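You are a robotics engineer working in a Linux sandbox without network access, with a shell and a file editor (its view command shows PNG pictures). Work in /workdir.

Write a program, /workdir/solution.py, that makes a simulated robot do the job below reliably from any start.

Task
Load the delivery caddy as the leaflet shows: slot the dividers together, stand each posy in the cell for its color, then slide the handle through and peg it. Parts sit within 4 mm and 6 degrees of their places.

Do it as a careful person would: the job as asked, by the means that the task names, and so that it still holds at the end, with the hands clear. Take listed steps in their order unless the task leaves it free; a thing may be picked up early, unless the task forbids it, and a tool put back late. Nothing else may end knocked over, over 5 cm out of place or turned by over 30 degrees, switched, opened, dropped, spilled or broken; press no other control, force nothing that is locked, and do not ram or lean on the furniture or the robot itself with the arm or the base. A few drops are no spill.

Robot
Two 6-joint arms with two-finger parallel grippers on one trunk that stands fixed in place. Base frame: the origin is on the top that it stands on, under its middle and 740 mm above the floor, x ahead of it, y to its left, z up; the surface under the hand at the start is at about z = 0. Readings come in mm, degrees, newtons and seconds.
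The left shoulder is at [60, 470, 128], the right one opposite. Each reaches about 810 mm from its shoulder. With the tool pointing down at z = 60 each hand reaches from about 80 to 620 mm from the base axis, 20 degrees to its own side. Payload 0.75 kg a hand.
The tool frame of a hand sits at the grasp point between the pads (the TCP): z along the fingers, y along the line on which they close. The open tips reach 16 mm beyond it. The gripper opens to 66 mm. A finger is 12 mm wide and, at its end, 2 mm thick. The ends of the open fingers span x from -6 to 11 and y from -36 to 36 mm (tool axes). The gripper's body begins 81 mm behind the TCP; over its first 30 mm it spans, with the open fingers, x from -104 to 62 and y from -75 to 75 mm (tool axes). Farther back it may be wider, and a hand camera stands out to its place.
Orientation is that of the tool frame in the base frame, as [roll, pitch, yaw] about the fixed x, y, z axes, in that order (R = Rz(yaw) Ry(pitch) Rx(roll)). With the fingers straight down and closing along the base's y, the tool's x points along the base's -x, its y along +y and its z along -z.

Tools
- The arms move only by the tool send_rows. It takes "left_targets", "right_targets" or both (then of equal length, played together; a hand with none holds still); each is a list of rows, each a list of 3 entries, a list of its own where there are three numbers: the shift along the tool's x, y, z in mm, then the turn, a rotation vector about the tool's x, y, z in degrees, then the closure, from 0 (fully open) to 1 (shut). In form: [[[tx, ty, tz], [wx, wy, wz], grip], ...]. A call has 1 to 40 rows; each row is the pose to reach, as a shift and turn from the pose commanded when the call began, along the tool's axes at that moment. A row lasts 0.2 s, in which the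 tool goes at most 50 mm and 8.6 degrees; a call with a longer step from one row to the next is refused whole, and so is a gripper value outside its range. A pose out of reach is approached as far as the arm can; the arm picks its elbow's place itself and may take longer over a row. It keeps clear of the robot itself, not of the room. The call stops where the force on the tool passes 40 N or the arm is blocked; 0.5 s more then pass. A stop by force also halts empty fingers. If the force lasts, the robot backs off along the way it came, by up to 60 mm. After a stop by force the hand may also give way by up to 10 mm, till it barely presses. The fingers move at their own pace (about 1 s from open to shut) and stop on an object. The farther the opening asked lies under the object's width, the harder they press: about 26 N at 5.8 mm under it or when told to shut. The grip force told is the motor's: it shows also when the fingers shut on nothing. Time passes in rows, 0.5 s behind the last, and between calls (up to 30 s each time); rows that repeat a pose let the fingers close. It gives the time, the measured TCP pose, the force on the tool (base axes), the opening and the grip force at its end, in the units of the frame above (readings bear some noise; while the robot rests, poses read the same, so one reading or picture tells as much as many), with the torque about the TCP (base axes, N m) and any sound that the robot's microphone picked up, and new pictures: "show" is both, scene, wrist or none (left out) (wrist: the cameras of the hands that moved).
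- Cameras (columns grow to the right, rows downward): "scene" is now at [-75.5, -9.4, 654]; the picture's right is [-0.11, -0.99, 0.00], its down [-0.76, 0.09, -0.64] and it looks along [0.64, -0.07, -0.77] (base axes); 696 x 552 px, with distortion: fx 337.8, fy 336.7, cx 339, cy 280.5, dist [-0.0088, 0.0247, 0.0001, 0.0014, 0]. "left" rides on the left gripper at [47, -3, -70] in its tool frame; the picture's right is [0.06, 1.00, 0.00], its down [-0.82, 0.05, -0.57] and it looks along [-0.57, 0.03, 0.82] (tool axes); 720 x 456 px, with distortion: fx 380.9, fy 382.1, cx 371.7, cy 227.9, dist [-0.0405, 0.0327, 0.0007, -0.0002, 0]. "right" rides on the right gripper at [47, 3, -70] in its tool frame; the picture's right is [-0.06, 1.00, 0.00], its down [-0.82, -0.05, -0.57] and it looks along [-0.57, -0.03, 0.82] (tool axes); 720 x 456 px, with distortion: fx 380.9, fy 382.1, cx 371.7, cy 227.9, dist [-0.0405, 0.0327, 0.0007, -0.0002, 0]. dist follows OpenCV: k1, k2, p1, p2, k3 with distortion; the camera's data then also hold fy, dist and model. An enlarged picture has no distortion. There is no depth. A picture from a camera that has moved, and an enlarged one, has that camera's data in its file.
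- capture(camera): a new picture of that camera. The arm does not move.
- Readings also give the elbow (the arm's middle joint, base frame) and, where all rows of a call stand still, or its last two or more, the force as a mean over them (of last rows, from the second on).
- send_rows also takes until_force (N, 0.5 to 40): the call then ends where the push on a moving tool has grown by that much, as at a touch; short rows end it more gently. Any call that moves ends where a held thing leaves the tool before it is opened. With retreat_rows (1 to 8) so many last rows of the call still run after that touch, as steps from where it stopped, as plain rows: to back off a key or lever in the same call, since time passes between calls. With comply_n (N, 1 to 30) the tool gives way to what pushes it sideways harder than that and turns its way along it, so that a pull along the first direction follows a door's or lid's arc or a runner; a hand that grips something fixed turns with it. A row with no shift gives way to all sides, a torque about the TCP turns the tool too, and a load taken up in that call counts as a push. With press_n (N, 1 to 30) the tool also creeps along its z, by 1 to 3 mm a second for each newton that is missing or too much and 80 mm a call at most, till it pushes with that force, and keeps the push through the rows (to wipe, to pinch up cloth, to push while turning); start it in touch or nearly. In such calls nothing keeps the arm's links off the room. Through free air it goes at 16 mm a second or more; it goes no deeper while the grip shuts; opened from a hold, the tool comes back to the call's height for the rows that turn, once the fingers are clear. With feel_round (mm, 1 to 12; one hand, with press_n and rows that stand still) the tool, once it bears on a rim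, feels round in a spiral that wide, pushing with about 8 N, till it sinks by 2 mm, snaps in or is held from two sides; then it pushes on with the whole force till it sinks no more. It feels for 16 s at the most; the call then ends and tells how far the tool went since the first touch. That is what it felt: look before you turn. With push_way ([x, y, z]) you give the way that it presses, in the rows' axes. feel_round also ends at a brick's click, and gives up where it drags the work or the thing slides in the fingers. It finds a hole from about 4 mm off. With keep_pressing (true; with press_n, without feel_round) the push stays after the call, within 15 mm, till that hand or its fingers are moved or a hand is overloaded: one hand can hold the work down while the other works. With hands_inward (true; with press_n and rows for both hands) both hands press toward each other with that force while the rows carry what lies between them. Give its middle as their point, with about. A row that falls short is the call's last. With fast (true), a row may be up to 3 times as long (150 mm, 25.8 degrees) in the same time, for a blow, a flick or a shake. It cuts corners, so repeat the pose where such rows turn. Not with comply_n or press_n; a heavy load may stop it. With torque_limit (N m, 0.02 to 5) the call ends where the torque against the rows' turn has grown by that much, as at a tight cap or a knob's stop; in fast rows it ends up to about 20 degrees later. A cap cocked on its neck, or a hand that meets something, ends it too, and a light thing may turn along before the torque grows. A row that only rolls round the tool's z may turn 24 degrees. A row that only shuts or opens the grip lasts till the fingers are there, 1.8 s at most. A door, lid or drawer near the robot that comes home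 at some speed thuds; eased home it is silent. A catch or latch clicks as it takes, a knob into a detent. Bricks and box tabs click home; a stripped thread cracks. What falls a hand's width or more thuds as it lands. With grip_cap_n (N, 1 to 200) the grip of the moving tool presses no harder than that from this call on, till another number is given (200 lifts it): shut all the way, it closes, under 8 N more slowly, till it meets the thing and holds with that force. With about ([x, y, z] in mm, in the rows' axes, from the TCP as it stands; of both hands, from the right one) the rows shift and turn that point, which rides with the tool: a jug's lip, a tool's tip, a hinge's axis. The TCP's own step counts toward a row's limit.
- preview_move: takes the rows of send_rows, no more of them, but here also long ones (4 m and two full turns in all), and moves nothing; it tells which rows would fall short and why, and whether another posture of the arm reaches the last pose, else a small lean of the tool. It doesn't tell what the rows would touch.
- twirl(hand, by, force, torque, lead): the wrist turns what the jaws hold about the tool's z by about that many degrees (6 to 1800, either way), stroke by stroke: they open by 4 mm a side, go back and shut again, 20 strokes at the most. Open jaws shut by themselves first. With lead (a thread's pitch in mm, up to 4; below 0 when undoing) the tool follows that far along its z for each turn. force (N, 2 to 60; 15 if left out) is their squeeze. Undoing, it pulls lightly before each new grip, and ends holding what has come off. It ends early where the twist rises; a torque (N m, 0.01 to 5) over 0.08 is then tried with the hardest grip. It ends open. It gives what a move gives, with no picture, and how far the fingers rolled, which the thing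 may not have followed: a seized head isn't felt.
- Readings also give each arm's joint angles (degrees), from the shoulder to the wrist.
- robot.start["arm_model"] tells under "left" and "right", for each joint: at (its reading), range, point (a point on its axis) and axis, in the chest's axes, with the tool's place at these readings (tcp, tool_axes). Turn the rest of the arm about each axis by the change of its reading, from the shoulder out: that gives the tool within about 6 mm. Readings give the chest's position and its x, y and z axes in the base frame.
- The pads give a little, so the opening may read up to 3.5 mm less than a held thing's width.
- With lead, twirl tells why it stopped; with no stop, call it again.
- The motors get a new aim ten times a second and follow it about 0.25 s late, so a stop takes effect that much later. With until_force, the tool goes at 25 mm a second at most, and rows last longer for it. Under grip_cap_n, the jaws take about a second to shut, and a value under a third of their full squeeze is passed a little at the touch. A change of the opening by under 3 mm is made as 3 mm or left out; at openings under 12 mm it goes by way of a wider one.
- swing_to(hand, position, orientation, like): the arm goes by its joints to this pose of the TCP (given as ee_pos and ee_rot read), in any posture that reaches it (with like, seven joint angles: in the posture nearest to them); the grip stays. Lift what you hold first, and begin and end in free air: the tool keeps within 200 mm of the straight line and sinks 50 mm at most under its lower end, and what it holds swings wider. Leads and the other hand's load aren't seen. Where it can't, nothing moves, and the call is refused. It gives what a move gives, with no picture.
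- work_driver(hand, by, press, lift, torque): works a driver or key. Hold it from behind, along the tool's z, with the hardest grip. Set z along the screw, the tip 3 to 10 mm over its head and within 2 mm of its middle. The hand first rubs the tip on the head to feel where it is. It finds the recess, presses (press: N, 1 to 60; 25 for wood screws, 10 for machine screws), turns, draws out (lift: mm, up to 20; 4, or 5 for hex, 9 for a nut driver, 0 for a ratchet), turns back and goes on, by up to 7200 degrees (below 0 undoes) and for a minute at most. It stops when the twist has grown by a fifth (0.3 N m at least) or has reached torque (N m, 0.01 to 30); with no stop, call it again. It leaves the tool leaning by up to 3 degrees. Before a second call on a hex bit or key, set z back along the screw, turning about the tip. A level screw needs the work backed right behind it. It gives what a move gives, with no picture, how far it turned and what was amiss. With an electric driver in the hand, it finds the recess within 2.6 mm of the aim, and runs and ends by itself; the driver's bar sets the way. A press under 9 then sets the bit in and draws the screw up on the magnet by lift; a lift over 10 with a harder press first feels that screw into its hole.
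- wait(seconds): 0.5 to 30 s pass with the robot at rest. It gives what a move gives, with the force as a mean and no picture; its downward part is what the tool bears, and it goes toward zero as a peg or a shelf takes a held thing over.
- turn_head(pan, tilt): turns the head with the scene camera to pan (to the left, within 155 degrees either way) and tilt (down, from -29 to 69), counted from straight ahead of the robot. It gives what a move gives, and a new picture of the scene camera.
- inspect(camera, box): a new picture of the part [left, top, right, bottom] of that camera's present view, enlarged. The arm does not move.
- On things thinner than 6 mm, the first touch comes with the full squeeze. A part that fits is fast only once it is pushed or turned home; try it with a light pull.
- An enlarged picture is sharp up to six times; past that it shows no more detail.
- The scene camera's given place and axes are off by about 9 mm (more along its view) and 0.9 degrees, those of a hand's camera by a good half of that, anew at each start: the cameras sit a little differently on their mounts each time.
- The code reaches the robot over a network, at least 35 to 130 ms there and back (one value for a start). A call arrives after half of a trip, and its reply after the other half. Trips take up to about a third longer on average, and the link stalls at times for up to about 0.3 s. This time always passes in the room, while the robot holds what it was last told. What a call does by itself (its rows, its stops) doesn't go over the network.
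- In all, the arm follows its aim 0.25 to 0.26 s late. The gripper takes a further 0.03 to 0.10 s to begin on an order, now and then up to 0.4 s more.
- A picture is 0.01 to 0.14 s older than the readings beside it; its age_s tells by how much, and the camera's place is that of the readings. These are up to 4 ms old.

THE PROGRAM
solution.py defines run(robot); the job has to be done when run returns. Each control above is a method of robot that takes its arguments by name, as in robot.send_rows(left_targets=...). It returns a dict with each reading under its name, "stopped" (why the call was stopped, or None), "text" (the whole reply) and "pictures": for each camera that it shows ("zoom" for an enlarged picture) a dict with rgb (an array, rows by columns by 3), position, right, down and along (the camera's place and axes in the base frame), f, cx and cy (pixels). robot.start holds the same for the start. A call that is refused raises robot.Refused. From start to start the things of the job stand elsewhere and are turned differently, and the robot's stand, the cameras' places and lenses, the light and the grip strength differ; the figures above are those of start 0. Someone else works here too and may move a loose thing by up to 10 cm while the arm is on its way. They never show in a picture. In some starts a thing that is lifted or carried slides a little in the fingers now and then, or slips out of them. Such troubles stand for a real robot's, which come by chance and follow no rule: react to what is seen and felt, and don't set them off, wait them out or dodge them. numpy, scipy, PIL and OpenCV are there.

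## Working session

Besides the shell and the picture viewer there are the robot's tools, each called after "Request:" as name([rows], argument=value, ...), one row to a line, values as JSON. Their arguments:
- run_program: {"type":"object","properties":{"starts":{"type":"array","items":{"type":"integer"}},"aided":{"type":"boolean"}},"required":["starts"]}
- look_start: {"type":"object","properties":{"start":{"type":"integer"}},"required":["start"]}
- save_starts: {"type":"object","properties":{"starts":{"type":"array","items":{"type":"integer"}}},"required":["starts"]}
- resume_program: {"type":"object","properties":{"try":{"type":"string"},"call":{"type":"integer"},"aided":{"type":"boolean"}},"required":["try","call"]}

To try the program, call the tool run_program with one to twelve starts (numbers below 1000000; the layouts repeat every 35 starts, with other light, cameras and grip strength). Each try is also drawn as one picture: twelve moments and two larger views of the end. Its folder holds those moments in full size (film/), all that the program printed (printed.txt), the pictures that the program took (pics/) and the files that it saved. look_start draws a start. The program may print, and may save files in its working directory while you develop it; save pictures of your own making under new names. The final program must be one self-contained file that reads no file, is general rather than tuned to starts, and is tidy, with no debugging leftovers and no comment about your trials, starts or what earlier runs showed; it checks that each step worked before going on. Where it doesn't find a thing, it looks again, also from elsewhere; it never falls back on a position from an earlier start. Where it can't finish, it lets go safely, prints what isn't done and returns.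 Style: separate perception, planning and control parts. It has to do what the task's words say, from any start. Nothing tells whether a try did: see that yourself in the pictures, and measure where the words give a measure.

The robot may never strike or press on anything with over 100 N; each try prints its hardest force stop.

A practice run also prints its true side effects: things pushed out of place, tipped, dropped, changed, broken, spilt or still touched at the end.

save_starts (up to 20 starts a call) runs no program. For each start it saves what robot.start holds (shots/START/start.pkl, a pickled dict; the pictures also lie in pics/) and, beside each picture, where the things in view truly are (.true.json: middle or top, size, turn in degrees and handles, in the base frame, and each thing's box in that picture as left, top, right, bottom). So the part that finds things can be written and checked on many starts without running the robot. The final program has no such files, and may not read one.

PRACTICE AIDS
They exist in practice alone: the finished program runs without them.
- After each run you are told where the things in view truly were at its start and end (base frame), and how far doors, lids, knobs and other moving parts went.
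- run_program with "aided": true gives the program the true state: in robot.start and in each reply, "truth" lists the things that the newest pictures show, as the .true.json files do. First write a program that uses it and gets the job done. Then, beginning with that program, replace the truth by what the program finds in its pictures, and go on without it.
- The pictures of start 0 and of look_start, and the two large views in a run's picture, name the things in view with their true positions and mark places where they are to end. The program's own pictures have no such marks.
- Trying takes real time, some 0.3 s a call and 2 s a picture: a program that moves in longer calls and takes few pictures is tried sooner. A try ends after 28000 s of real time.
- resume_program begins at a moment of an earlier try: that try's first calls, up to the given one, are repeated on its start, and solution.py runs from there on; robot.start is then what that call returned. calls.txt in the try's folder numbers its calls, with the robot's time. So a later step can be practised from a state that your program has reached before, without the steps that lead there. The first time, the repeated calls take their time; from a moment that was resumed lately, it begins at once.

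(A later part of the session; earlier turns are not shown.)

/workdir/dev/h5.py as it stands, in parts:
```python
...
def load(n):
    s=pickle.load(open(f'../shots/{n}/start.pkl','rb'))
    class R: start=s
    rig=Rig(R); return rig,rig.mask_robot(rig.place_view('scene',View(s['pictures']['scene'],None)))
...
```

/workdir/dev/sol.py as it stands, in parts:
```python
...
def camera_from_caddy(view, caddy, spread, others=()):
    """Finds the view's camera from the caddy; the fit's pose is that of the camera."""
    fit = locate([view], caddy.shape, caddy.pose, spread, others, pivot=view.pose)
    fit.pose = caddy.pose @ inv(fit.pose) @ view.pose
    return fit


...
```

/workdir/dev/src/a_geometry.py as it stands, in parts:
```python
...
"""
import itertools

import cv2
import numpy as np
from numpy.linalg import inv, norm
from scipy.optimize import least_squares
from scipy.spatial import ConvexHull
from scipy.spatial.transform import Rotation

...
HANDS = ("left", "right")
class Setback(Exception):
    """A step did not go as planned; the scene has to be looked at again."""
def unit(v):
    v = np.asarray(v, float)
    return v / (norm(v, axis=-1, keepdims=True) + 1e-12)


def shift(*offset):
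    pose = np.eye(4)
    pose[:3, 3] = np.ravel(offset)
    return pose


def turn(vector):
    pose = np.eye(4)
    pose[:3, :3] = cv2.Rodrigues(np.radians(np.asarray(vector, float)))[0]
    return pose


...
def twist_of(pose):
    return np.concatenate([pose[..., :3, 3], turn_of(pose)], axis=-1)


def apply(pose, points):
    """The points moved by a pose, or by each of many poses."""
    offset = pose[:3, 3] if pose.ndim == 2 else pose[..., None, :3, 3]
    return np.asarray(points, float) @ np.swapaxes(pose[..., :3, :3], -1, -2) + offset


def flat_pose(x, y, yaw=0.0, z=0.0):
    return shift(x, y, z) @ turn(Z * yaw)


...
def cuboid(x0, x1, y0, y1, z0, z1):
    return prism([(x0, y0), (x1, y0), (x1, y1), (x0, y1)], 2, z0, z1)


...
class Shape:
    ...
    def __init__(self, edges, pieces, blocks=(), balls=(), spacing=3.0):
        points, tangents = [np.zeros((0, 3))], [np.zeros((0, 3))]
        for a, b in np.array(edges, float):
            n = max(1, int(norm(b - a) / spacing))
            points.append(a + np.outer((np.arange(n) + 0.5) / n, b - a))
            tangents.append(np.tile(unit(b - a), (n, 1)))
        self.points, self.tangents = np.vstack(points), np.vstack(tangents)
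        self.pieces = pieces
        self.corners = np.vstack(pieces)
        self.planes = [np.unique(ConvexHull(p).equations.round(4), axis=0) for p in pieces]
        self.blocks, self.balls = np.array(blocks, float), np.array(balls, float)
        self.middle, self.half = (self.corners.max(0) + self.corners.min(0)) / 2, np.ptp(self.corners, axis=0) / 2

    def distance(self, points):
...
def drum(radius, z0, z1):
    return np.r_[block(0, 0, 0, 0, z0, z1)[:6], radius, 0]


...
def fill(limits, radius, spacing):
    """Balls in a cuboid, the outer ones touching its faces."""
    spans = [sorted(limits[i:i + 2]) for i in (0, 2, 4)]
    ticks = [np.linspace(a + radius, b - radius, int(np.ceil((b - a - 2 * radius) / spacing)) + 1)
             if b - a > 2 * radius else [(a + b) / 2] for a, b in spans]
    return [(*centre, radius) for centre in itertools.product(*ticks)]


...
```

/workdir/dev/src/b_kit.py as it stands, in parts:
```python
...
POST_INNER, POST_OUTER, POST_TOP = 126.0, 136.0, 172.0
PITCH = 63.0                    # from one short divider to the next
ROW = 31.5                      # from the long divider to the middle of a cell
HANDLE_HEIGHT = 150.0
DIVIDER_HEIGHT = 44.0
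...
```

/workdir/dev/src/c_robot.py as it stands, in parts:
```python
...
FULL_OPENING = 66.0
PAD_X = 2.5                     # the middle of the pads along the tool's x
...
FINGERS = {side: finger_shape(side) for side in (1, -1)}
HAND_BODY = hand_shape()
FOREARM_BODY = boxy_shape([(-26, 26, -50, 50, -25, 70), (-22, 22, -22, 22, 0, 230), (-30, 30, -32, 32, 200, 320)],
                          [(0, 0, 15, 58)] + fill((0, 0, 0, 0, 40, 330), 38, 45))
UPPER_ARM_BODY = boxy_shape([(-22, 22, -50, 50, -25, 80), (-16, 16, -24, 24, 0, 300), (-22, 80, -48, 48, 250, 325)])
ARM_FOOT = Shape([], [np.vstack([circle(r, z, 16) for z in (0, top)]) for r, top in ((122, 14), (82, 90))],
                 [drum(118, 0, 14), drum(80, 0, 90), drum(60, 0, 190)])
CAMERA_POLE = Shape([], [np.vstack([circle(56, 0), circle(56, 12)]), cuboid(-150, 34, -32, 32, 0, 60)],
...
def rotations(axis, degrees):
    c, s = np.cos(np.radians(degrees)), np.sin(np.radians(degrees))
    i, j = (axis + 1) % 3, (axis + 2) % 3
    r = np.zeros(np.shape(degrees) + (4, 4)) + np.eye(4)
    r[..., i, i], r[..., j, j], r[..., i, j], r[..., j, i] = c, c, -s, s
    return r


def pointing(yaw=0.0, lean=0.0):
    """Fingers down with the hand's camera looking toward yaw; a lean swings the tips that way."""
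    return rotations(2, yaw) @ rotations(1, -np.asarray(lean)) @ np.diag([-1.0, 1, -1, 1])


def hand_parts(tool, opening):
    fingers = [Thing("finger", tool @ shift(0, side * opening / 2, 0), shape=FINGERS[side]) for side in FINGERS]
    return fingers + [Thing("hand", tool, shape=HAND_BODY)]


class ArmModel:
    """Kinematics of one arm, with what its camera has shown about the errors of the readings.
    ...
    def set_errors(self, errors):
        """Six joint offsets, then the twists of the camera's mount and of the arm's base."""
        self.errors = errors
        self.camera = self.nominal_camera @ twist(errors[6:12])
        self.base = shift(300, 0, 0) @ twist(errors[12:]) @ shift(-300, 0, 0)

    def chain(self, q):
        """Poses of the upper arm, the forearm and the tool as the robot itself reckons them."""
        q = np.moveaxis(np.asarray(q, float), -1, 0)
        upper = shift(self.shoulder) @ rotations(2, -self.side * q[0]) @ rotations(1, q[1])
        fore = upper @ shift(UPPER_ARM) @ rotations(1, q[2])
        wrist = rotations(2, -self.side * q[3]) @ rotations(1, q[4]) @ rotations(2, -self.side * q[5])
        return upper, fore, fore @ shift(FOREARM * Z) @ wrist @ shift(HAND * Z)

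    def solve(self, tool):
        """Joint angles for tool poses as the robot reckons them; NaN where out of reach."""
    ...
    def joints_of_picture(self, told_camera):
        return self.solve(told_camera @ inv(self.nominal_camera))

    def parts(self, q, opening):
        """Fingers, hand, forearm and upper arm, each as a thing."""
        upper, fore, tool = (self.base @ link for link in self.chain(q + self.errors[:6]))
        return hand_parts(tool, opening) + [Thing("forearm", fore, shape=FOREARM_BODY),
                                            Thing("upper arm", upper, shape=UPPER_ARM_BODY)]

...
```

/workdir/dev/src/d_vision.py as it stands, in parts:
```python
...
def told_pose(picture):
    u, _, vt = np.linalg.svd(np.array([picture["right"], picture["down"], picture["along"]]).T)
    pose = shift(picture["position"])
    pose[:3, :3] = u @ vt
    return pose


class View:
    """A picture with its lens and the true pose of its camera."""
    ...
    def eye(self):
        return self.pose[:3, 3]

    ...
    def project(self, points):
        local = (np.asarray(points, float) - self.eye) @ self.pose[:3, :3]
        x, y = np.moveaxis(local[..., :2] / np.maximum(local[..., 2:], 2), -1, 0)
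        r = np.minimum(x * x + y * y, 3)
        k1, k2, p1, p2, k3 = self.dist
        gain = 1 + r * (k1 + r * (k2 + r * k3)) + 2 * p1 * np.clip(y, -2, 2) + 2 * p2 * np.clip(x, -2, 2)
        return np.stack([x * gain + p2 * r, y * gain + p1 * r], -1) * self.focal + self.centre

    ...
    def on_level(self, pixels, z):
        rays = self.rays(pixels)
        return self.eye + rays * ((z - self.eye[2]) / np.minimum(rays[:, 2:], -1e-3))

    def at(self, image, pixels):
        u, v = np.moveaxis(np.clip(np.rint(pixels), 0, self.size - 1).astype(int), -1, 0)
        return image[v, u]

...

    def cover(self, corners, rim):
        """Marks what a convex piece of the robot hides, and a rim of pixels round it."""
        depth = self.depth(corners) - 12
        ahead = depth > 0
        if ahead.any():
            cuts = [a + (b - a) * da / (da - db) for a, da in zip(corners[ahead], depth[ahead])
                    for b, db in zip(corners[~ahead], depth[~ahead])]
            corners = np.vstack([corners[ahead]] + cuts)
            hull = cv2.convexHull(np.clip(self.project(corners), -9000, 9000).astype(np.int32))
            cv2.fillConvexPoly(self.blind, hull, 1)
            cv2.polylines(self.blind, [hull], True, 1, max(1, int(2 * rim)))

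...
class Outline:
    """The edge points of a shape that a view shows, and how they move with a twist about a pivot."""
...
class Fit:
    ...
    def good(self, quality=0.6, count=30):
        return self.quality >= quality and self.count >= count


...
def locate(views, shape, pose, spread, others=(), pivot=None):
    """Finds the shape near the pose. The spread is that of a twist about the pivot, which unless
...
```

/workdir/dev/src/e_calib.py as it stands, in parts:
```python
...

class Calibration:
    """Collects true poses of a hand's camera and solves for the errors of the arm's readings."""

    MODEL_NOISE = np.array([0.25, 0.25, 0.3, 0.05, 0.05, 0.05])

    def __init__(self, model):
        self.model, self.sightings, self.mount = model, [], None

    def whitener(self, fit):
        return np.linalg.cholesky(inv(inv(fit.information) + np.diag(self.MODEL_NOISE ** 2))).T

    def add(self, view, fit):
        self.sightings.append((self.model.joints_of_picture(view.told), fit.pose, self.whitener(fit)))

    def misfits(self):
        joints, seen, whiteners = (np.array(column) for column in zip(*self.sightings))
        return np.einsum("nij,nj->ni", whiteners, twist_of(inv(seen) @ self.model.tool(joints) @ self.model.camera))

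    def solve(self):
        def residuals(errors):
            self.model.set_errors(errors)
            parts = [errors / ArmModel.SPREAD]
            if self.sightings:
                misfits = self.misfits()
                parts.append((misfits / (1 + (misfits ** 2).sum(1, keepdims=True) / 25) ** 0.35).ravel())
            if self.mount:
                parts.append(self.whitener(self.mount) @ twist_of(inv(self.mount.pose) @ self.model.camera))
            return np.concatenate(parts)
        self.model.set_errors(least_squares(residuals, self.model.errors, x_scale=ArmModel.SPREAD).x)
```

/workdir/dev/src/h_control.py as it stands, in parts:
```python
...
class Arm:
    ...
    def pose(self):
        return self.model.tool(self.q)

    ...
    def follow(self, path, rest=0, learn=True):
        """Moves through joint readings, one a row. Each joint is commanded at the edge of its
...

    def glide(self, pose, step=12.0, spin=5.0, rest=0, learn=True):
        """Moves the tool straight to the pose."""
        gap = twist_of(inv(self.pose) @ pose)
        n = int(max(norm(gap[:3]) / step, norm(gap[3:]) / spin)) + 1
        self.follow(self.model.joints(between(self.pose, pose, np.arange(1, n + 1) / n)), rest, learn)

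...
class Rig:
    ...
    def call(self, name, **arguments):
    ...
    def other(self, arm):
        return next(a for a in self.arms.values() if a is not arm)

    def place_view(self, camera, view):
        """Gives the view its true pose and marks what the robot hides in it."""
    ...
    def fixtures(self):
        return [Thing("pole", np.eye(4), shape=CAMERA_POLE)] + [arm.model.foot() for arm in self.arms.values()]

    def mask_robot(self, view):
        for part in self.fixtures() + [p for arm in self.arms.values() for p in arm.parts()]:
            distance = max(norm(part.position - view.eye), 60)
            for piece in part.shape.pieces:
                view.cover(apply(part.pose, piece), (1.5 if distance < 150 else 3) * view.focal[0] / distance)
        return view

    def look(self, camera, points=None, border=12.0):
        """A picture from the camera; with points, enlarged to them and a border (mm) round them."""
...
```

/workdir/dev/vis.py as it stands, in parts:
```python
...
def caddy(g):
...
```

View /workdir/dev/m.png

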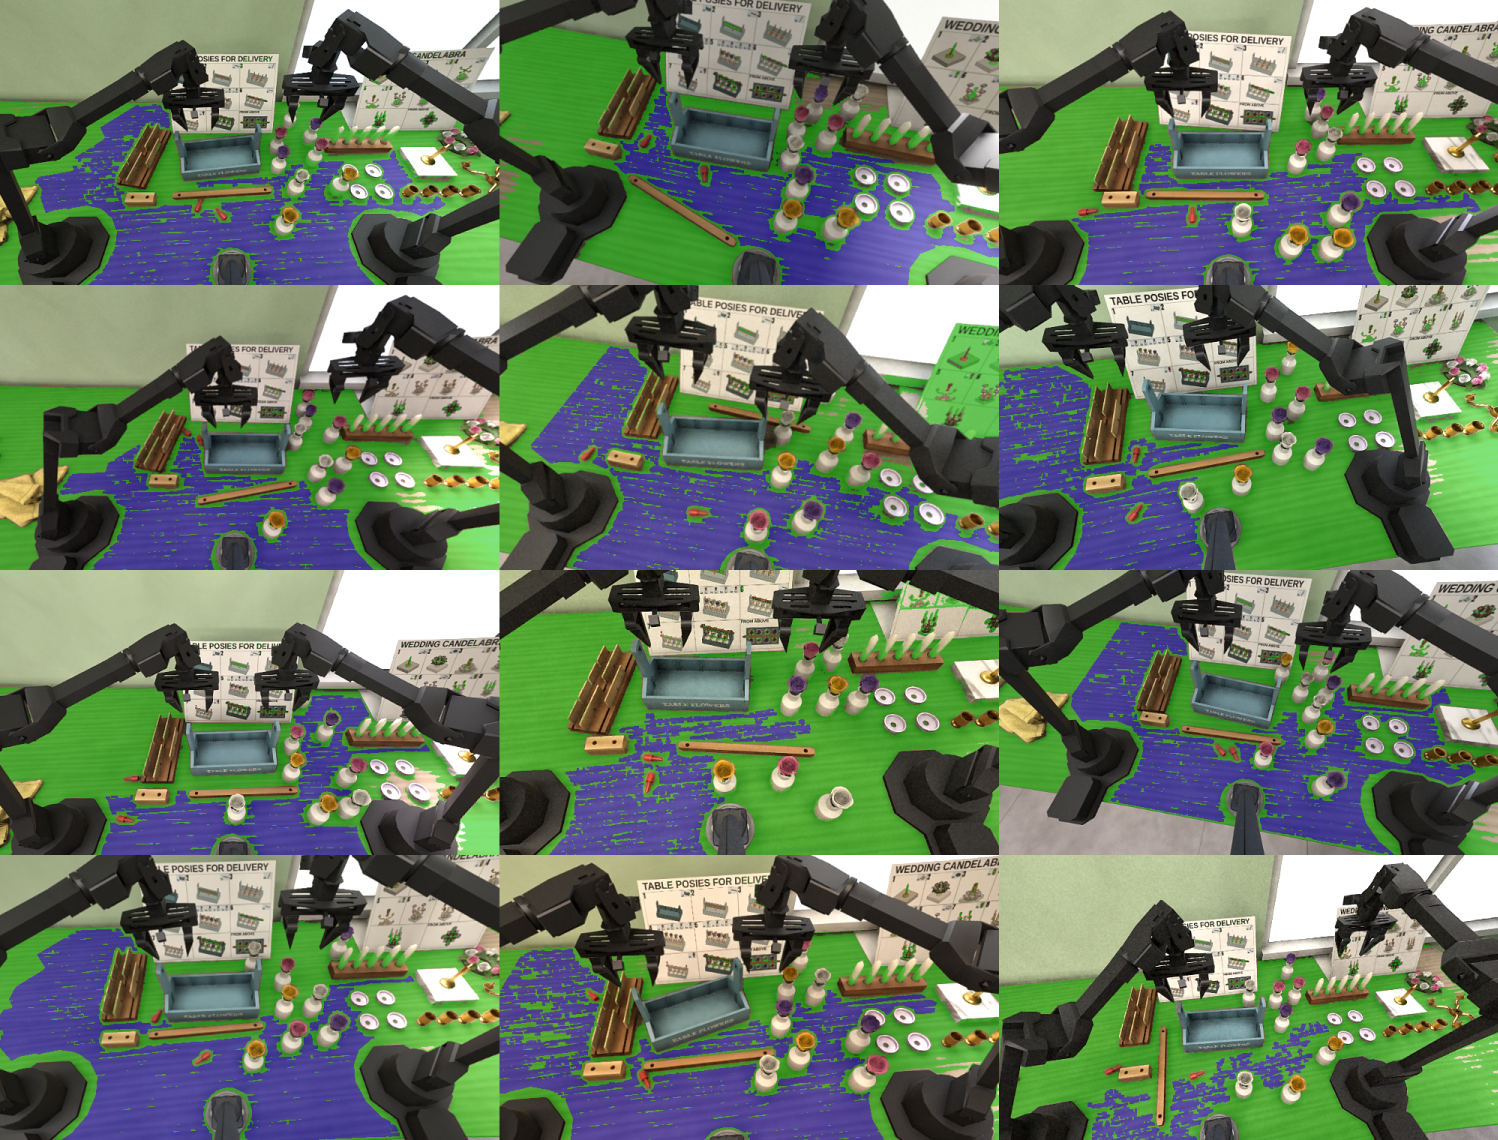

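```bash
cd /workdir/dev; python3 - <<'E'
s=open('src/a_geometry.py').read()
s=s.replace('''        self.middle, self.half = (self.corners.max(0) + self.corners.min(0)) / 2, np.ptp(self.corners, axis=0) / 2
''','''        reach = self.blocks[:, 3:6] + self.blocks[:, 6:7] * [1, 1, 0] + self.blocks[:, 7:]
        self.low, self.high = (self.blocks[:, :3] - reach).min(0), (self.blocks[:, :3] + reach).max(0)
''')
s=s.replace("from scipy.optimize import least_squares\n","from scipy.optimize import least_squares\nfrom scipy.sparse.csgraph import dijkstra\n").replace("from scipy.optimize","from scipy.ndimage import distance_transform_edt, map_coordinates\nfrom scipy.optimize")
s=s.replace("import itertools\n","import itertools\nfrom collections import namedtuple\n")
open('src/a_geometry.py','w').write(s)
s=open('src/e_calib.py').read()
s=s[:s.index('class Calibration')]+'''class Calibration:
    """Collects true poses of a hand's camera and solves for the errors of the arm's readings."""

    MODEL_NOISE = np.array([0.25, 0.25, 0.3, 0.05, 0.05, 0.05])

    def __init__(self, model):
        self.model, self.sightings = model, []
        self.covariance = np.diag(ArmModel.SPREAD ** 2)

    def add(self, view, fit):
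        whitener = np.linalg.cholesky(inv(inv(fit.information) + np.diag(self.MODEL_NOISE ** 2))).T
        self.sightings.append((self.model.joints_of_picture(view.told), fit.pose, whitener))
        solution = least_squares(self.residuals, self.model.errors, x_scale=ArmModel.SPREAD)
        self.model.set_errors(solution.x)
        self.covariance = inv(solution.jac.T @ solution.jac)

    def misfits(self):
        joints, seen, whiteners = (np.array(column) for column in zip(*self.sightings))
        return np.einsum("nij,nj->ni", whiteners, twist_of(inv(seen) @ self.model.tool(joints) @ self.model.camera))

    def residuals(self, errors):
        self.model.set_errors(errors)
        misfits = self.misfits()
        return np.r_[errors / ArmModel.SPREAD, (misfits / (1 + (misfits ** 2).sum(1, keepdims=True) / 25) ** 0.35).ravel()]

    def doubt(self, q):
        """The spread of the camera's twist that is still to be expected at these joint readings."""
        errors = self.model.errors
        back, variance = inv(self.model.tool(q) @ self.model.camera), 0
        for change in np.linalg.cholesky(self.covariance).T:
            self.model.set_errors(errors + change)
            variance = variance + twist_of(back @ self.model.tool(q) @ self.model.camera) ** 2
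        self.model.set_errors(errors)
        return np.sqrt(variance)
'''
open('src/e_calib.py','w').write(s)
E
cat > src/g_plan.py <<'E'


# ======================================================================================
# Planning: how each part can be held and how it goes in
# ======================================================================================
STANDOFF = 55.0                 # how far behind a grasp the open hand stops to look

Grips = namedtuple("Grips", "poses widths prices symmetries force")
Stage = namedtuple("Stage", "pose look tolerance")
Pick = namedtuple("Pick", "arm grip width")
Insert = namedtuple("Insert", "arm stages")
Lay = namedtuple("Lay", "arm pose")
HandOver = namedtuple("HandOver", "arm pose pick")


def grip(point, lean, overhang, roll=0.0):
    """The tool's pose in a thing's frame, the fingertips reaching past the point by the overhang."""
    return shift(point) @ turn(X * roll) @ pointing(0, lean) @ shift(-PAD_X, 0, overhang - 16)


def grips_from(entries, symmetries, force):
    return Grips(*(np.array(column) for column in zip(*entries)), symmetries, force)


def divider_grips(places):
    upright = [(grip((x, 0, 34), lean, 8), 4, abs(x) / 100 + (lean / 60) ** 2)
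               for x in places for lean in range(-30, 61, 15)]
    flat = [(grip((x, 0, 22), lean, 0.5, roll), DIVIDER_HEIGHT, 3 + abs(x) / 100 + abs(lean) / 20)
            for x in places for lean in (0, 20) for roll in (90, -90)]
    return grips_from(upright + flat, rotations(2, [0, 180]), 200)


GRIPS = {
    "long divider": divider_grips((-84, -42, -21, 21, 42, 84)),
    "short divider": divider_grips((-36, -24, 24, 36)),
    "posy": grips_from([(grip((0, 0, 68), lean, 8), 28, price) for lean, price in
                        ((0, 1.0), (45, 0), (55, 0), (65, 0.1), (80, 0.3))], rotations(2, range(0, 360, 10)), 20),
    "bar": grips_from([(grip((x, 0, 0), lean, 5), 18, (lean / 60) ** 2) for x in (153, -153) for lean in range(-30, 46, 15)],
                      np.array([turn(180 * axis) for axis in (0 * X, X, Y, Z)]), 200),
    "peg": grips_from([(grip((0, 0, 11), side * lean, 4), 16, 0.2 * (side < 0)) for lean in range(45, 91, 15) for side in (1, -1)],
                      rotations(2, range(0, 360, 15)), 20),
}


def ways_in(kind, seat):
    """The alternative ways to a seat: stages of a thing's pose in the caddy's frame."""
    def stage(*offset, look=False, tolerance=None, spin=(0, 0, 0)):
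        return Stage(seat @ shift(offset) @ turn(spin), look, tolerance)

    if kind == "long divider":      # lowered askew past the posts, then swung in above the ribs
        return [[stage(0, 0, 72, spin=Z * skew, look=True), stage(0, 0, 51, spin=Z * skew * 0.7, tolerance=1.2),
                 stage(0, 0, 51, look=True, tolerance=1.4), stage(0, 0, 36), stage(0, 0, 18), stage(0, 0, 0)]
                for skew in (20, -20)]
    if kind == "short divider":     # one corner dips in and feels for its wall, then the other follows
        return [[stage(3 * s, 0, 66, spin=Y * -4 * s, look=True), stage(3 * s, 0, 56, spin=Y * -4 * s, tolerance=1.2),
                 stage(3 * s, 0, 47, spin=Y * -4 * s), stage(-1.7 * s, 0, 47, spin=Y * -4 * s),
                 stage(-1.7 * s, 0, 39), stage(0, 0, 28), stage(0, 0, 14), stage(0, 0, 0)] for s in (1, -1)]
    if kind == "posy":
        return [[stage(0, 0, 72, look=True), stage(0, 0, 52, tolerance=1.3), stage(0, 0, 36), stage(0, 0, 0)]]
    if kind == "bar":
        return [[stage(s * 326, 0, 0, look=True), stage(s * 309, 0, 0, tolerance=1.6), stage(s * 292, 0, 0),
                 stage(s * 272, 0, 0), stage(s * 200, 0, 0), stage(s * 130, 0, 0), stage(s * 60, 0, 0, look=True),
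                 stage(s * 47, 0, 0, tolerance=1.8), stage(s * 30, 0, 0), stage(s * 10, 0, 0, look=True), stage(0, 0, 0)]
                for s in (1, -1)]
    return [[stage(np.sign(seat[0, 3]) * 6, 0, 46, look=True), stage(0, 0, 31, tolerance=1.1), stage(0, 0, 17), stage(0, 0, 0)]]


# ======================================================================================
# Planning: postures, clearance, routes and the next move
# ======================================================================================
def strain(q):
    """How awkward postures are: 0 for easy ones, infinite where the arm must not go."""
    least, low = np.array([[-70, -70, 27, -160, 12, -165], [-40, -25, 50, -100, 30, -135]])
    high, most = np.array([[110, 55, 138, 100, 100, 135], [140, 66, 155, 160, 112, 165]])
    beyond = np.maximum((low - q) / (low - least), (q - high) / (most - high)).clip(0, None)
    return np.where((beyond <= 1).all(-1), 2 * (beyond ** 2).sum(-1), np.inf)


def hand_balls(opening):
    """Centres, for each opening given, and radii of the balls that stand for a hand."""
    balls = np.vstack([FINGERS[1].balls, FINGERS[-1].balls, HAND_BODY.balls])
    sides = np.repeat([0.5, -0.5, 0], [len(FINGERS[1].balls)] * 2 + [len(HAND_BODY.balls)])
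    return balls[:, :3] + np.multiply.outer(opening, np.outer(sides, Y)), balls[:, 3]


def clearance(centres, radii, obstacles, enough=25.0):
    """The least gap between each set of balls and the obstacles, counted up to what is enough."""
    radii = np.broadcast_to(radii, centres.shape[:-1])
    gaps, reach = np.full(radii.shape, enough), radii[..., None] + enough
    low, high = (centres - reach).reshape(-1, 3).min(0), (centres + reach).reshape(-1, 3).max(0)
    for thing in obstacles:
        shape = thing.shape
        box = apply(thing.pose, cuboid(*np.c_[shape.low, shape.high].ravel()))
        if (box.max(0) > low).all() and (box.min(0) < high).all():
            local = (centres - thing.position) @ thing.pose[:3, :3]
            near = ((local > shape.low - reach) & (local < shape.high + reach)).all(-1)
            gaps[near] = np.minimum(gaps[near], shape.distance(local[near]) - radii[near])
    return gaps.min(-1)


class Planner:
    """Chooses arms, grips and routes in the scene as it was last seen."""

    DETOUR = 3.0                # the price of setting a thing down or handing it over on the way
    ROOM = np.array([18.0, 20.0, 140.0])    # kept in transit from things, from clutter and from the table

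    def __init__(self, rig, scene):
        self.rig, self.scene, self.random = rig, scene, np.random.default_rng(0)

    def obstacles(self, but=None):
        return self.rig.fixtures() + [thing for thing in self.scene.things if thing is not but]

    def gaps(self, arm, q, opening, obstacles, load=None):
        """Gaps of the arm at these joints to the obstacles, to unknown clutter and to the table."""
        centres, radii = hand_balls(opening)
        if load:
            centres = np.vstack([centres, apply(arm.hold, load.shape.balls[:, :3])])
            radii = np.r_[radii, load.shape.balls[:, 3]]
        _, fore, tool = (arm.model.base @ link for link in arm.model.chain(q + arm.model.errors[:6]))
        centres = np.concatenate([apply(tool, centres), apply(fore, FOREARM_BODY.balls[:, :3])], axis=-2)
        radii = np.r_[radii, FOREARM_BODY.balls[:, 3]]
        return np.stack([clearance(centres, radii, obstacles), (self.scene.clutter.distance(centres) - radii).min(-1),
                         (centres[..., 2] - radii).min(-1)], -1)

    def price(self, arm, paths, opening, obstacles):
        """The price of leading the hand through each of the paths of tool poses."""
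        q = arm.model.joints(paths)
        price = strain(q).max(-1)
        fit = np.isfinite(price) & (np.ptp(q, axis=-2).max(-1) < 100)
        price[~fit] = np.inf
        if fit.any():
            opening = np.broadcast_to(opening, fit.shape)[fit][:, None]
            things, clutter, table = self.gaps(arm, q[fit], opening, obstacles).min(1).T
            crowding = 4 * np.exp(-things.clip(0, None) / 3) + (10 - clutter).clip(0, None) / 8
            price[fit] += np.where((things > 0.5) & (table > -1), crowding, np.inf)
        return price

    def grip_prices(self, arm, thing, poses, grips, widths):
        """For each symmetry and grip, the price of taking the thing through the poses, with the
        open hand coming or going at the last one."""
        carried = np.array(poses) @ (GRIPS[thing.kind].symmetries[:, None] @ grips)[:, :, None]
        backed = carried[:, :, -1:] @ np.array([shift(-f * STANDOFF * Z) for f in (0.33, 0.66, 1)])
        paths = np.concatenate([carried, backed], axis=2)
        return self.price(arm, paths, open_for(widths), self.obstacles(but=thing)) + 8 * np.abs(carried[:, :, -1, 2, 1])

    def rest_prices(self, arm, thing, pose, grips, widths):
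        return self.grip_prices(arm, thing, [shift(45 * Z) @ pose, pose], grips, widths)

    def way_prices(self, arm, thing, ways, grips, widths):
        return np.array([self.grip_prices(arm, thing, [self.scene.caddy.pose @ way[i].pose for i in (0, len(way) // 2, -1)],
                                          grips, widths) for way in ways])

    def free_spots(self, thing):
        """Poses in which the thing can rest on bare table between the arms, well spread."""
        rest = {"posy": np.eye(4), "peg": shift(8 * Z) @ turn(90 * Y), "bar": shift(9 * Z)}[thing.kind]
        yaws = [0] if thing.kind == "posy" else range(0, 360, 45)
        places = np.array(list(itertools.product(range(100, 480, 15), range(-240, 241, 15))))
        poses = np.array([[flat_pose(x, y, yaw) @ rest for yaw in yaws] for x, y in places])
        centres, radii = apply(poses, thing.shape.balls[:, :3]), thing.shape.balls[:, 3]
        room = np.minimum(clearance(centres, radii, self.obstacles(but=thing), 40.0),
                          (self.scene.clutter.distance(centres) - radii).min(-1))
        merit, chosen = room.max(1) - 0.1 * np.abs(places[:, 1]) - 0.05 * np.abs(places[:, 0] - 180), []
        for i in np.argsort(-merit):
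            if len(chosen) < (10 if thing.kind == "posy" else 4) and all(norm(places[i] - places[j]) > 70 for j in chosen):
                chosen.append(i)
        return poses[chosen][room[chosen] > 12]

    def next_move(self, thing, ways):
        """The price of bringing the thing to the end of one of the ways, and the first move of that."""
        grips, arms = GRIPS[thing.kind], list(self.rig.arms.values())
        holder = next((arm for arm in arms if arm.held is thing), None)
        if holder:
            poses, widths, picks = inv(holder.hold)[None], np.array([holder.opening]), {holder: np.zeros((1, 1))}
        else:
            poses, widths = grips.poses, grips.widths
            picks = {arm: self.rest_prices(arm, thing, thing.pose, poses, widths) + grips.prices for arm in arms}
        starts = {arm: prices.min(0) for arm, prices in picks.items() if np.isfinite(prices).any()}
        options = [(np.inf, None, None)]
        for arm, start in starts.items():
            price, (w, s, g) = cheapest(start + self.way_prices(arm, thing, ways, poses, widths))
            options.append((price, g, Insert(arm, [stage._replace(pose=stage.pose @ grips.symmetries[s]) for stage in ways[w]])))
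        if starts and min(option[0] for option in options) > min(s.min() for s in starts.values()) + self.DETOUR:
            ends = {arm: self.way_prices(arm, thing, ways, grips.poses, grips.widths).min((0, 1)) + grips.prices for arm in arms}
            detours = self.hand_overs if "divider" in thing.kind else self.stopovers
            options += detours(thing, starts, poses, widths, ends)
        price, g, move = min(options, key=lambda option: option[0])
        if move and not holder:
            move = Pick(move.arm, grips.symmetries[picks[move.arm][:, g].argmin()] @ poses[g], widths[g])
        return price, move

    def stopovers(self, thing, starts, poses, widths, ends):
        """Options of setting the thing down where it can be taken anew."""
        grips = GRIPS[thing.kind]
        for spot in self.free_spots(thing):
            onward = min([20.0] + [(self.rest_prices(arm, thing, spot, grips.poses, grips.widths) + end).min()
                                   for arm, end in ends.items() if np.isfinite(end).any()])
            for arm, start in starts.items():
                price, (s, g) = cheapest(start + self.rest_prices(arm, thing, spot, poses, widths))
                yield price + onward + self.DETOUR, g, Lay(arm, spot @ grips.symmetries[s])

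    def hand_overs(self, thing, starts, poses, widths, ends):
        """Options of passing the thing to the other hand, high above the table."""
        grips = GRIPS[thing.kind]
        for (giver, start), yaw, roll in itertools.product(starts.items(), range(0, 180, 30), (0, 60, -60)):
            taker, station = self.rig.other(giver), flat_pose(240, 0, yaw, 260) @ turn(X * roll)
            given = self.grip_prices(giver, thing, [station], poses, widths) + start
            taken = self.grip_prices(taker, thing, [station], grips.poses, grips.widths) + np.minimum(ends[taker], 20 + grips.prices)
            totals = given[:, :, None, None] + taken
            for index in np.argsort(totals, axis=None)[:min(150, np.isfinite(totals).sum())]:
                s, g, t, h = np.unravel_index(index, totals.shape)
                first, second = grips.symmetries[s] @ poses[g], grips.symmetries[t] @ grips.poses[h]
                centres, radii = hand_balls(open_for(grips.widths[h]))
                if clearance(apply(second, centres), radii, hand_parts(first, open_for(widths[g]))) > 12:
                    pick = Pick(taker, inv(grips.symmetries[s]) @ second, grips.widths[h])
                    yield totals[s, g, t, h] + self.DETOUR, g, HandOver(giver, station @ grips.symmetries[s], pick)
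                    break

    def viewpoints(self, arm, target, nearest, farthest, count=1500):
        """Postures, well clear of everything, in which the hand's camera sees the target past the fingers."""
        sight = unit([-0.33, 0, 0.94])
        yaw, lean, spin, distance = self.random.uniform((-180, -20, -150, nearest), (180, 45, 150, farthest), (count, 4)).T
        poses = pointing(yaw, lean) @ np.array([turn(sight * angle) for angle in spin])
        poses[:, :3, 3] = target - np.einsum("nij,nj->ni", poses[:, :3, :3], arm.model.camera[:3, 3] + np.outer(distance, sight))
        q = arm.model.joints(poses)
        q = q[strain(q) < 0.5]
        obstacles = self.obstacles() + self.rig.other(arm).parts()
        return q[(self.gaps(arm, q, FULL_OPENING, obstacles) >= (25, 30, 200)).all(1)] if len(q) else q

    def leg(self, arm, a, b):
        """Joint readings from a to b, a posy in the hand staying as upright as at the ends."""
        fractions = np.linspace(0, 1, int(np.abs((b - a) * [1, 1, 1, 0.5, 0.5, 0.5]).max() / 1.2) + 3)
        q = a + np.outer(fractions, b - a)
        if arm.held and arm.held.kind == "posy":
            poses = arm.model.tool(q)
            up = (poses @ arm.hold)[:, :3, 2]
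            wanted = unit(up[0] + np.outer(fractions, up[-1] - up[0]))
            swing = unit(np.cross(up, wanted)) * np.arccos((up * wanted).sum(1).clip(-1, 1))[:, None]
            poses[:, :3, :3] = Rotation.from_rotvec(swing).as_matrix() @ poses[:, :3, :3]
            q = arm.model.joints(poses)
        return q

    def route(self, arm, goal):
        """Legs from where the arm is to the goal's joint readings, by a lazily checked roadmap."""
        ends = np.array([arm.q, goal])
        if np.isnan(ends).any():
            raise Setback(f"a pose is out of the {arm.hand} arm's reach")
        obstacles = self.obstacles(but=arm.held) + self.rig.other(arm).parts()
        opening = max(arm.opening, FULL_OPENING * (1 - arm.closure))
        end_gaps, end_places = self.gaps(arm, ends, opening, obstacles, arm.held), arm.model.tool(ends)[:, :3, 3]

        def clear(q, care):
            if np.isnan(q).any() or np.abs(np.diff(q, axis=0)).max() > 12 or q[:, 4].max() > 115 or q[:, 4].min() < 8:
                return False
            away = norm(arm.model.tool(q)[:, None, :3, 3] - end_places, axis=2)[..., None]
            needed = np.minimum((end_gaps - 2 + away * [0.08, 0.1, 0.6] * care).min(1), self.ROOM * care)
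            return (self.gaps(arm, q, opening, obstacles, arm.held) >= needed).all()

        along = arm.model.tool(np.nan_to_num(self.leg(arm, *ends)))
        anchors = along[np.linspace(0, len(along) - 1, 5).astype(int)]
        for care, scattered in ((1.0, 30), (0.7, 100), (0.4, 200)):
            lifts = [shift(0, 0, z) @ pose for pose in anchors for z in (40, 80, 130, 190)]
            lifts += [shift(self.random.uniform((-150, -120, 20), (80, 120, 240))) @ anchors[i % 5] for i in range(scattered)]
            nodes = arm.model.joints(np.array(lifts))
            nodes = nodes[np.isfinite(strain(nodes))]
            nodes = np.vstack([ends] + [q for q in nodes if clear(np.array([q, q]), care)])
            lengths = norm((nodes[:, None] - nodes) * [1, 1, 1, 0.5, 0.5, 0.4], axis=2) + 12
            for _ in range(400):
                reached, before = dijkstra(lengths, indices=0, return_predecessors=True)
                if np.isinf(reached[1]):
                    break
                hops, node = [], 1
                while node:
                    hops, node = [(before[node], node)] + hops, before[node]
                legs = [self.leg(arm, nodes[i], nodes[j]) for i, j in hops]
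                blocked = next((hop for hop, q in zip(hops, legs) if not clear(q, care)), None)
                if blocked is None:
                    return legs
                lengths[blocked] = lengths[blocked[::-1]] = np.inf
        raise Setback(f"there is no clear route for the {arm.hand} arm")


def open_for(width):
    """The opening with which the fingers come to a grip of that width, and leave it."""
    return np.minimum(1.25 * width + 16, FULL_OPENING)


def cheapest(prices):
    return prices.min(), np.unravel_index(prices.argmin(), prices.shape)
E
python3 - <<'E'
s=open('/workdir/dev/src/c_robot.py').read()
s=s.replace("[(0, 0, 15, 58)] + fill((0, 0, 0, 0, 40, 330), 38, 45))","fill((0, 0, 0, 0, 60, 330), 38, 45))").replace("drum(60, 0, 190)","drum(60, 0, 260)")
open('/workdir/dev/src/c_robot.py','w').write(s)
E
```

```text
(no output)
```

```bash
cd /workdir/dev; cat > src/f_detect.py <<'E'


# ======================================================================================
# Perception: the table, and what stands on it
# ======================================================================================
TONES = np.array([[1 / 3, 1 / 3, 1 / 3], [1, -1, 0], [0, 1, -1]], np.float32).T


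def tints(view):
    """Brightness, red over green and green over blue (logarithms) against the bare table's,
    which is taken to change smoothly from place to place."""
    tones = view.log @ TONES
    size = view.size * 640 // view.size[0]
    small = cv2.GaussianBlur(cv2.resize(tones, size, interpolation=cv2.INTER_AREA), (0, 0), 1.0)
    pixels = (np.stack(np.meshgrid(*map(np.arange, size)), -1) + 0.5) * view.size / size - 0.5
    x, y = np.clip((view.on_level(pixels, 0)[:, :2] - (330, 0)) / (400, 700), -1, 1).T
    change = norm(np.hypot(cv2.Sobel(small, -1, 1, 0), cv2.Sobel(small, -1, 0, 1)) / (0.36, 0.09, 0.11), axis=2)
    smooth = (change < 1) & (np.maximum(abs(x), abs(y)) < 1).reshape(change.shape) & (view.at(view.blind, pixels) == 0)
    smooth = cv2.morphologyEx(smooth.astype(np.uint8), cv2.MORPH_OPEN, np.ones((3, 3)))
    _, labels, stats, _ = cv2.connectedComponentsWithStats(smooth, connectivity=4)
    if len(stats) < 2:
        return np.zeros_like(tones)
    terms, sample = np.polynomial.legendre.legvander2d(x, y, (2, 4)), np.flatnonzero(smooth)[::5]
    a, b = terms[sample], small.reshape(-1, 3)[sample]
    weight = 1.0 * (labels.ravel()[sample] == 1 + stats[1:, 4].argmax())
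    stiffness = np.diag([0] + [0.001] * 4 + [0.004] * 10)
    for slack in (2, 1.5, 1, 1, 1):
        table = np.linalg.solve(a.T @ (a * weight[:, None]) + stiffness * weight.sum(), a.T @ (b * weight[:, None]))
        weight = 1 / (1 + (((b - a @ table) / (0.2, 0.03, 0.04) / slack) ** 2).sum(1)) ** 2
    return tones - cv2.resize((terms @ table).reshape(small.shape).astype(np.float32), view.size)


class Clutter:
    """The room that things other than the kit may take up: as much as their outlines allow."""

    LOW, CELLS, STEP = np.array([-100.0, -800.0, 5.0]), (100, 160, 40), 10.0
    TALLEST = 300.0

    def __init__(self, view, things):
        tint = tints(view)
        bare = (norm(tint[..., 1:] / (0.06, 0.08), axis=2) < 1) & (np.abs(tint[..., 0] + 0.2) < 0.45)
        per_mm = view.focal[0] / 750
        known = view.blind.copy()
        for thing in things:
            for piece in thing.shape.pieces:
                view.cover(apply(thing.pose, piece), 6 * per_mm, known)
        strange = (~bare & (known == 0)).astype(np.uint8)
        for operation, width in ((cv2.MORPH_OPEN, 7), (cv2.MORPH_CLOSE, 24)):
            strange = cv2.morphologyEx(strange, operation, np.ones((int(width * per_mm) + 1,) * 2))
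        points = self.LOW + self.STEP * np.moveaxis(np.indices(self.CELLS), 0, -1)
        pixels = view.project(points)
        possible = ((pixels[..., :1, :] > 0) & (pixels[..., :1, :] < view.size)).all(-1)
        possible = possible & (points[..., 0] > 0) & (points[..., 2] < self.TALLEST)
        seen, hidden = (np.cumprod(possible & (view.at(mask, pixels) > 0), axis=2).sum(2).astype(np.uint8)
                        for mask in (strange, strange | known))
        self.heights = np.minimum(hidden, cv2.dilate(seen, np.ones((3, 11))))
        solid = np.arange(self.CELLS[2]) < self.heights[..., None]
        solid[-1] = True
        self.field = self.STEP * np.where(solid, 0.5 - distance_transform_edt(solid), distance_transform_edt(~solid) - 0.5)

    def distance(self, points):
        return map_coordinates(self.field, np.moveaxis((points - self.LOW) / self.STEP, -1, 0), order=1, mode="nearest")
E
cat > src/f_scene.py <<'E'


# ======================================================================================
# Perception: keeping the picture of the scene up to date
# ======================================================================================
class Astray(Setback):
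    """A thing is not where it was last seen."""


class Scene:
    """What is known about the things on the table."""

    def __init__(self, rig):
        self.rig, self.things, self.caddy, self.clutter = rig, [], None, None

    def loose(self, kind, colour=None):
        return [t for t in self.things if t.kind == kind and t.colour == colour and t.seat is None]

    def others(self, thing):
        return [t for t in self.things if t is not thing]

    def move_caddy(self, pose):
        self.caddy.pose = pose
        for thing in self.things:
            if thing.seat is not None:
                thing.pose = pose @ thing.seat

    def find(self, views, thing, spread, pivot=None, quality=0.6):
        """Fits the thing near where it should be, and if that fails, farther around."""
        fits = []
        for scale in (1, 3):
            fits.append(locate(views, thing.shape, thing.pose, np.multiply(spread, scale), self.others(thing), pivot))
            if fits[-1].good(quality + 0.15):
                break
        fit = max(fits, key=lambda f: f.quality * (f.count > 0))
        if not fit.good(quality):
            raise Astray(f"the {thing} is not where it was expected")
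        return fit

    def check_before_grasp(self, arm, thing):
        """Measures a resting thing anew, from the hand that is about to take it."""
        corners = apply(thing.pose, thing.shape.corners)
        views = [self.rig.look(arm.hand, corners), self.rig.look("scene", corners, 60)]
        thing.pose = self.find(views, thing, (3, 3, 0.6, 0, 0, {"posy": 0, "peg": 5}.get(thing.kind, 1))).pose

    def caddy_views(self, thing, cameras):
        """Pictures of the caddy and the thing. The caddy is found anew, and each camera set by it."""
        corners = np.vstack([apply(t.pose, t.shape.corners) for t in (self.caddy, thing)])
        views = [self.rig.look(camera, corners) for camera in cameras]
        self.move_caddy(self.find(views[:1], self.caddy, (2.5, 2.5, 0, 0, 0, 0.8), quality=0.5).pose)
        for view in views[1:]:
            fit = camera_from_caddy(view, self.caddy, (1, 1, 1, 0.3, 0.3, 0.3), self.others(self.caddy))
            if fit.good(0.6, 80):
                view.pose = fit.pose
        return views

    def check_in_hand(self, arm):
        """Measures anew how the thing sits in the fingers, against the caddy."""
        thing = arm.held
        views = self.caddy_views(thing, ("scene",) + HANDS)
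        thing.pose = self.find(views, thing, (2, 1.5, 2, 1.5, 3, 1), arm.pose @ shift(PAD_X, 0, 9), 0.5).pose
        arm.hold = inv(arm.pose) @ thing.pose

    def check_in_caddy(self, thing):
        views = self.caddy_views(thing, ("scene",) + HANDS)
        thing.pose = self.find(views, thing, (1.5, 1.5, 1.5, 1, 1, 1), quality=0.5).pose
        return inv(self.caddy.pose) @ thing.pose
E
python3 - <<'E'
s=open('/workdir/dev/src/d_vision.py').read()
s=s.replace('''    def cover(self, corners, rim):
        """Marks what a convex piece of the robot hides, and a rim of pixels round it."""''','''    def cover(self, corners, rim, mask):
        """Marks in the mask what a convex piece hides, and a rim of pixels round it."""''').replace("fillConvexPoly(self.blind","fillConvexPoly(mask").replace("polylines(self.blind","polylines(mask")
open('/workdir/dev/src/d_vision.py','w').write(s)
s=open('/workdir/dev/src/h_control.py').read()
s=s.replace("* view.focal[0] / distance)","* view.focal[0] / distance, view.blind)")
s=s.replace('''    def glide(self, pose''','''    def travel(self, legs):
        """Goes along the legs of a route, easing into and out of each."""
        rows = []
        for leg in legs:
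            tools = self.model.tool(leg)
            steps = twist_of(inv(tools[:-1]) @ tools[1:])
            pace = np.maximum(norm(steps[:, :3], axis=1) / 38, norm(steps[:, 3:], axis=1) / 7.5) * (1.3 if self.held else 1)
            done = np.r_[0, np.cumsum(pace + 1e-9)]
            speed = np.convolve(np.ones(int(done[-1]) + 1), (0.25, 0.4, 0.25, 0.08, 0.02))
            rows += list(np.array([np.interp(np.cumsum(speed) / speed.sum() * done[-1], done, q) for q in leg.T]).T)
        self.follow(rows)

    def glide(self, pose''')
s+='''
    def panorama(self, columns=3, rows=2):
        """One sharp view of the whole working area, joined from enlarged pictures."""
        lens = self.lenses["scene"]
        lens.pose = lens.told
        area = lens.project([(x, y, z) for x, reach, z in ((-40, 380, 0), (130, 600, 0), (700, 600, 200)) for y in (reach, -reach)])
        low, high = np.clip(area.min(0), 0, lens.size), np.clip(area.max(0), 0, lens.size)
        tile = lens.size * ((high - low) / (columns, rows) / lens.size).max() * 1.06
        corners = itertools.product(np.linspace(low[0], high[0] - tile[0], columns), np.linspace(low[1], high[1] - tile[1], rows))
        pictures = [self.call("inspect", camera="scene", box=np.rint(np.r_[c, c + tile]).astype(int).tolist())["pictures"]["zoom"]
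                    for c in corners]
        f = 900.0
        cx, cy = (lens.centre - low - 4) * f / lens.focal
        rgb = np.zeros((*((high - low - 8) * f / lens.focal).astype(int)[::-1], 3), np.uint8)
        for p in pictures:
            k = f / p["f"]
            warp = np.array([[k, 0, cx - 0.5 - k * (p["cx"] - 0.5)], [0, k, cy - 0.5 - k * (p["cy"] - 0.5)]])
            cv2.warpAffine(np.asarray(p["rgb"]), warp, rgb.shape[1::-1], rgb, cv2.INTER_CUBIC, cv2.BORDER_TRANSPARENT)
        return self.mask_robot(self.place_view("scene", View({**pictures[0], "rgb": rgb, "f": f, "cx": cx, "cy": cy}, None)))

    def aim_head(self, pan, tilt):
        picture = self.call("turn_head", pan=pan, tilt=tilt)["pictures"]["scene"]
        self.lenses["scene"] = View(picture, told_pose(picture))
'''
open('/workdir/dev/src/h_control.py','w').write(s)
E
cat > dbg.py <<'E'
import sys,pickle,time,traceback
np.set_printoptions(precision=2,suppress=True,linewidth=200)
_n=[0]
def overlay(views,shape,pose,others=(),tag=''):
    ims=[]
    for v in views:
        im=cv2.convertScaleAbs(v.rgb,alpha=min(2.5,115/v.rgb[v.blind==0].mean()) if (v.blind==0).any() else 1)[...,::-1].copy(); o=Outline(v,shape,pose,pose,others)
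        im[cv2.morphologyEx(v.blind,cv2.MORPH_GRADIENT,np.ones((2,2)))>0]=(255,0,255)
        for p in np.rint(o.pixels).astype(int): im[p[1]:p[1]+2,p[0]:p[0]+2]=(0,255,0)
        ims.append(im)
    H=max(i.shape[0] for i in ims)
    _n[0]+=1; cv2.imwrite(f'o{_n[0]:03d}_{tag}.jpg',np.hstack([np.pad(i,((0,H-i.shape[0]),(0,0),(0,0))) for i in ims])); return _n[0]
KIND={'delivery caddy':'caddy','handle bar':'bar','handle peg':'peg','table posy':'posy','long divider':'long divider','short divider':'short divider'}
def truth_pose(t):
    k=KIND[t['name']]; yaw=t['yaw']; c=t['centre']
    if k=='caddy' and yaw>0: yaw-=180
    if k=='peg': return flat_pose(c[0],c[1],yaw+90,8)@turn(Y*-90)@shift(0,0,3)
    return flat_pose(c[0],c[1],yaw,{'bar':9,'long divider':6,'short divider':6}.get(k,0))
def jmove(arm,pose):
    q0,q1=arm.q,arm.model.joints(pose); arm.travel([q0+np.outer(np.linspace(0,1,50),q1-q0)])
def say(a,t=''):
    r=a.rig.readings; h=a.hand; print(t,r['time_s'],h,a.pose[:3,3].round(1),'F',r[h+'_wrist_force'],'o',r[h+'_opening'],r[h+'_grasp_force'],r['stopped'] or '',r.get('sound',''))
def save_view(v,name,**k):
    pickle.dump(dict(png=cv2.imencode('.png',v.rgb)[1],blind=cv2.imencode('.png',v.blind)[1],pose=v.pose,told=v.told,focal=v.focal,centre=v.centre,dist=v.dist,**k),open(name,'wb'))
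def load_view(name):
    d=pickle.load(open(name,'rb')); T=d['told']
    v=View(dict(rgb=cv2.imdecode(d['png'],-1),position=T[:3,3],right=T[:3,0],down=T[:3,1],along=T[:3,2],f=d['focal'][0],fy=d['focal'][1],cx=d['centre'][0]+.5,cy=d['centre'][1]+.5,dist=d['dist']),d['pose'])
    v.blind=cv2.imdecode(d['blind'],-1); return v,d
E
python3 - <<'E'
import json,glob
for n in (0,4,11,17):
    names=set()
    for f in glob.glob(f'/workdir/shots/{n}/pics/*.true.json'):
        t=json.load(open(f)); print(n,f[-20:],len(t['things']),[k for k in t if k!='things'])
t=json.load(open('/workdir/shots/0/pics/000_scene.true.json'))
for x in t['things'][4:10]: print(x)
E
```

```text
0 /000_scene.true.json 16 ['time_s']
0 /000_right.true.json 16 ['time_s']
0 s/000_left.true.json 16 ['time_s']
4 /000_scene.true.json 16 ['time_s']
4 /000_right.true.json 16 ['time_s']
4 s/000_left.true.json 16 ['time_s']
11 /000_scene.true.json 16 ['time_s']
11 /000_right.true.json 16 ['time_s']
11 s/000_left.true.json 16 ['time_s']
17 /000_scene.true.json 16 ['time_s']
17 /000_right.true.json 16 ['time_s']
17 s/000_left.true.json 16 ['time_s']
{'name': 'short divider', 'centre': [400.0, 259.0, 28.0], 'size': [123.0, 4.0, 44.0], 'yaw': 0.0, 'tilt': 0, 'foot_top_z': [6.0, 50.0], 'box': [189, 273, 203, 326]}
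{'name': 'table posy', 'centre': [411.0, -278.0, 62.0], 'size': [52.0, 52.0, 124.0], 'yaw': -80.0, 'tilt': 0, 'foot_top_z': [0.0, 124.0], 'box': [410, 243, 439, 288]}
{'name': 'table posy', 'centre': [241.0, -205.0, 62.0], 'size': [52.0, 52.0, 124.0], 'yaw': 4.0, 'tilt': 0, 'foot_top_z': [0.0, 124.0], 'box': [397, 306, 429, 354]}
{'name': 'table posy', 'centre': [553.0, -358.0, 62.0], 'size': [52.0, 52.0, 124.0], 'yaw': -85.0, 'tilt': 0, 'foot_top_z': [0.0, 124.0], 'box': [425, 223, 447, 245]}
{'name': 'table posy', 'centre': [103.0, -316.0, 62.0], 'size': [52.0, 52.0, 124.0], 'yaw': -115.0, 'tilt': 0, 'foot_top_z': [0.0, 124.0], 'box': [470, 366, 518, 413]}
{'name': 'table posy', 'centre': [132.0, -151.0, 62.0], 'size': [52.0, 52.0, 124.0], 'yaw': 69.0, 'tilt': 0, 'foot_top_z': [0.0, 124.0], 'box': [383, 360, 417, 409]}
```

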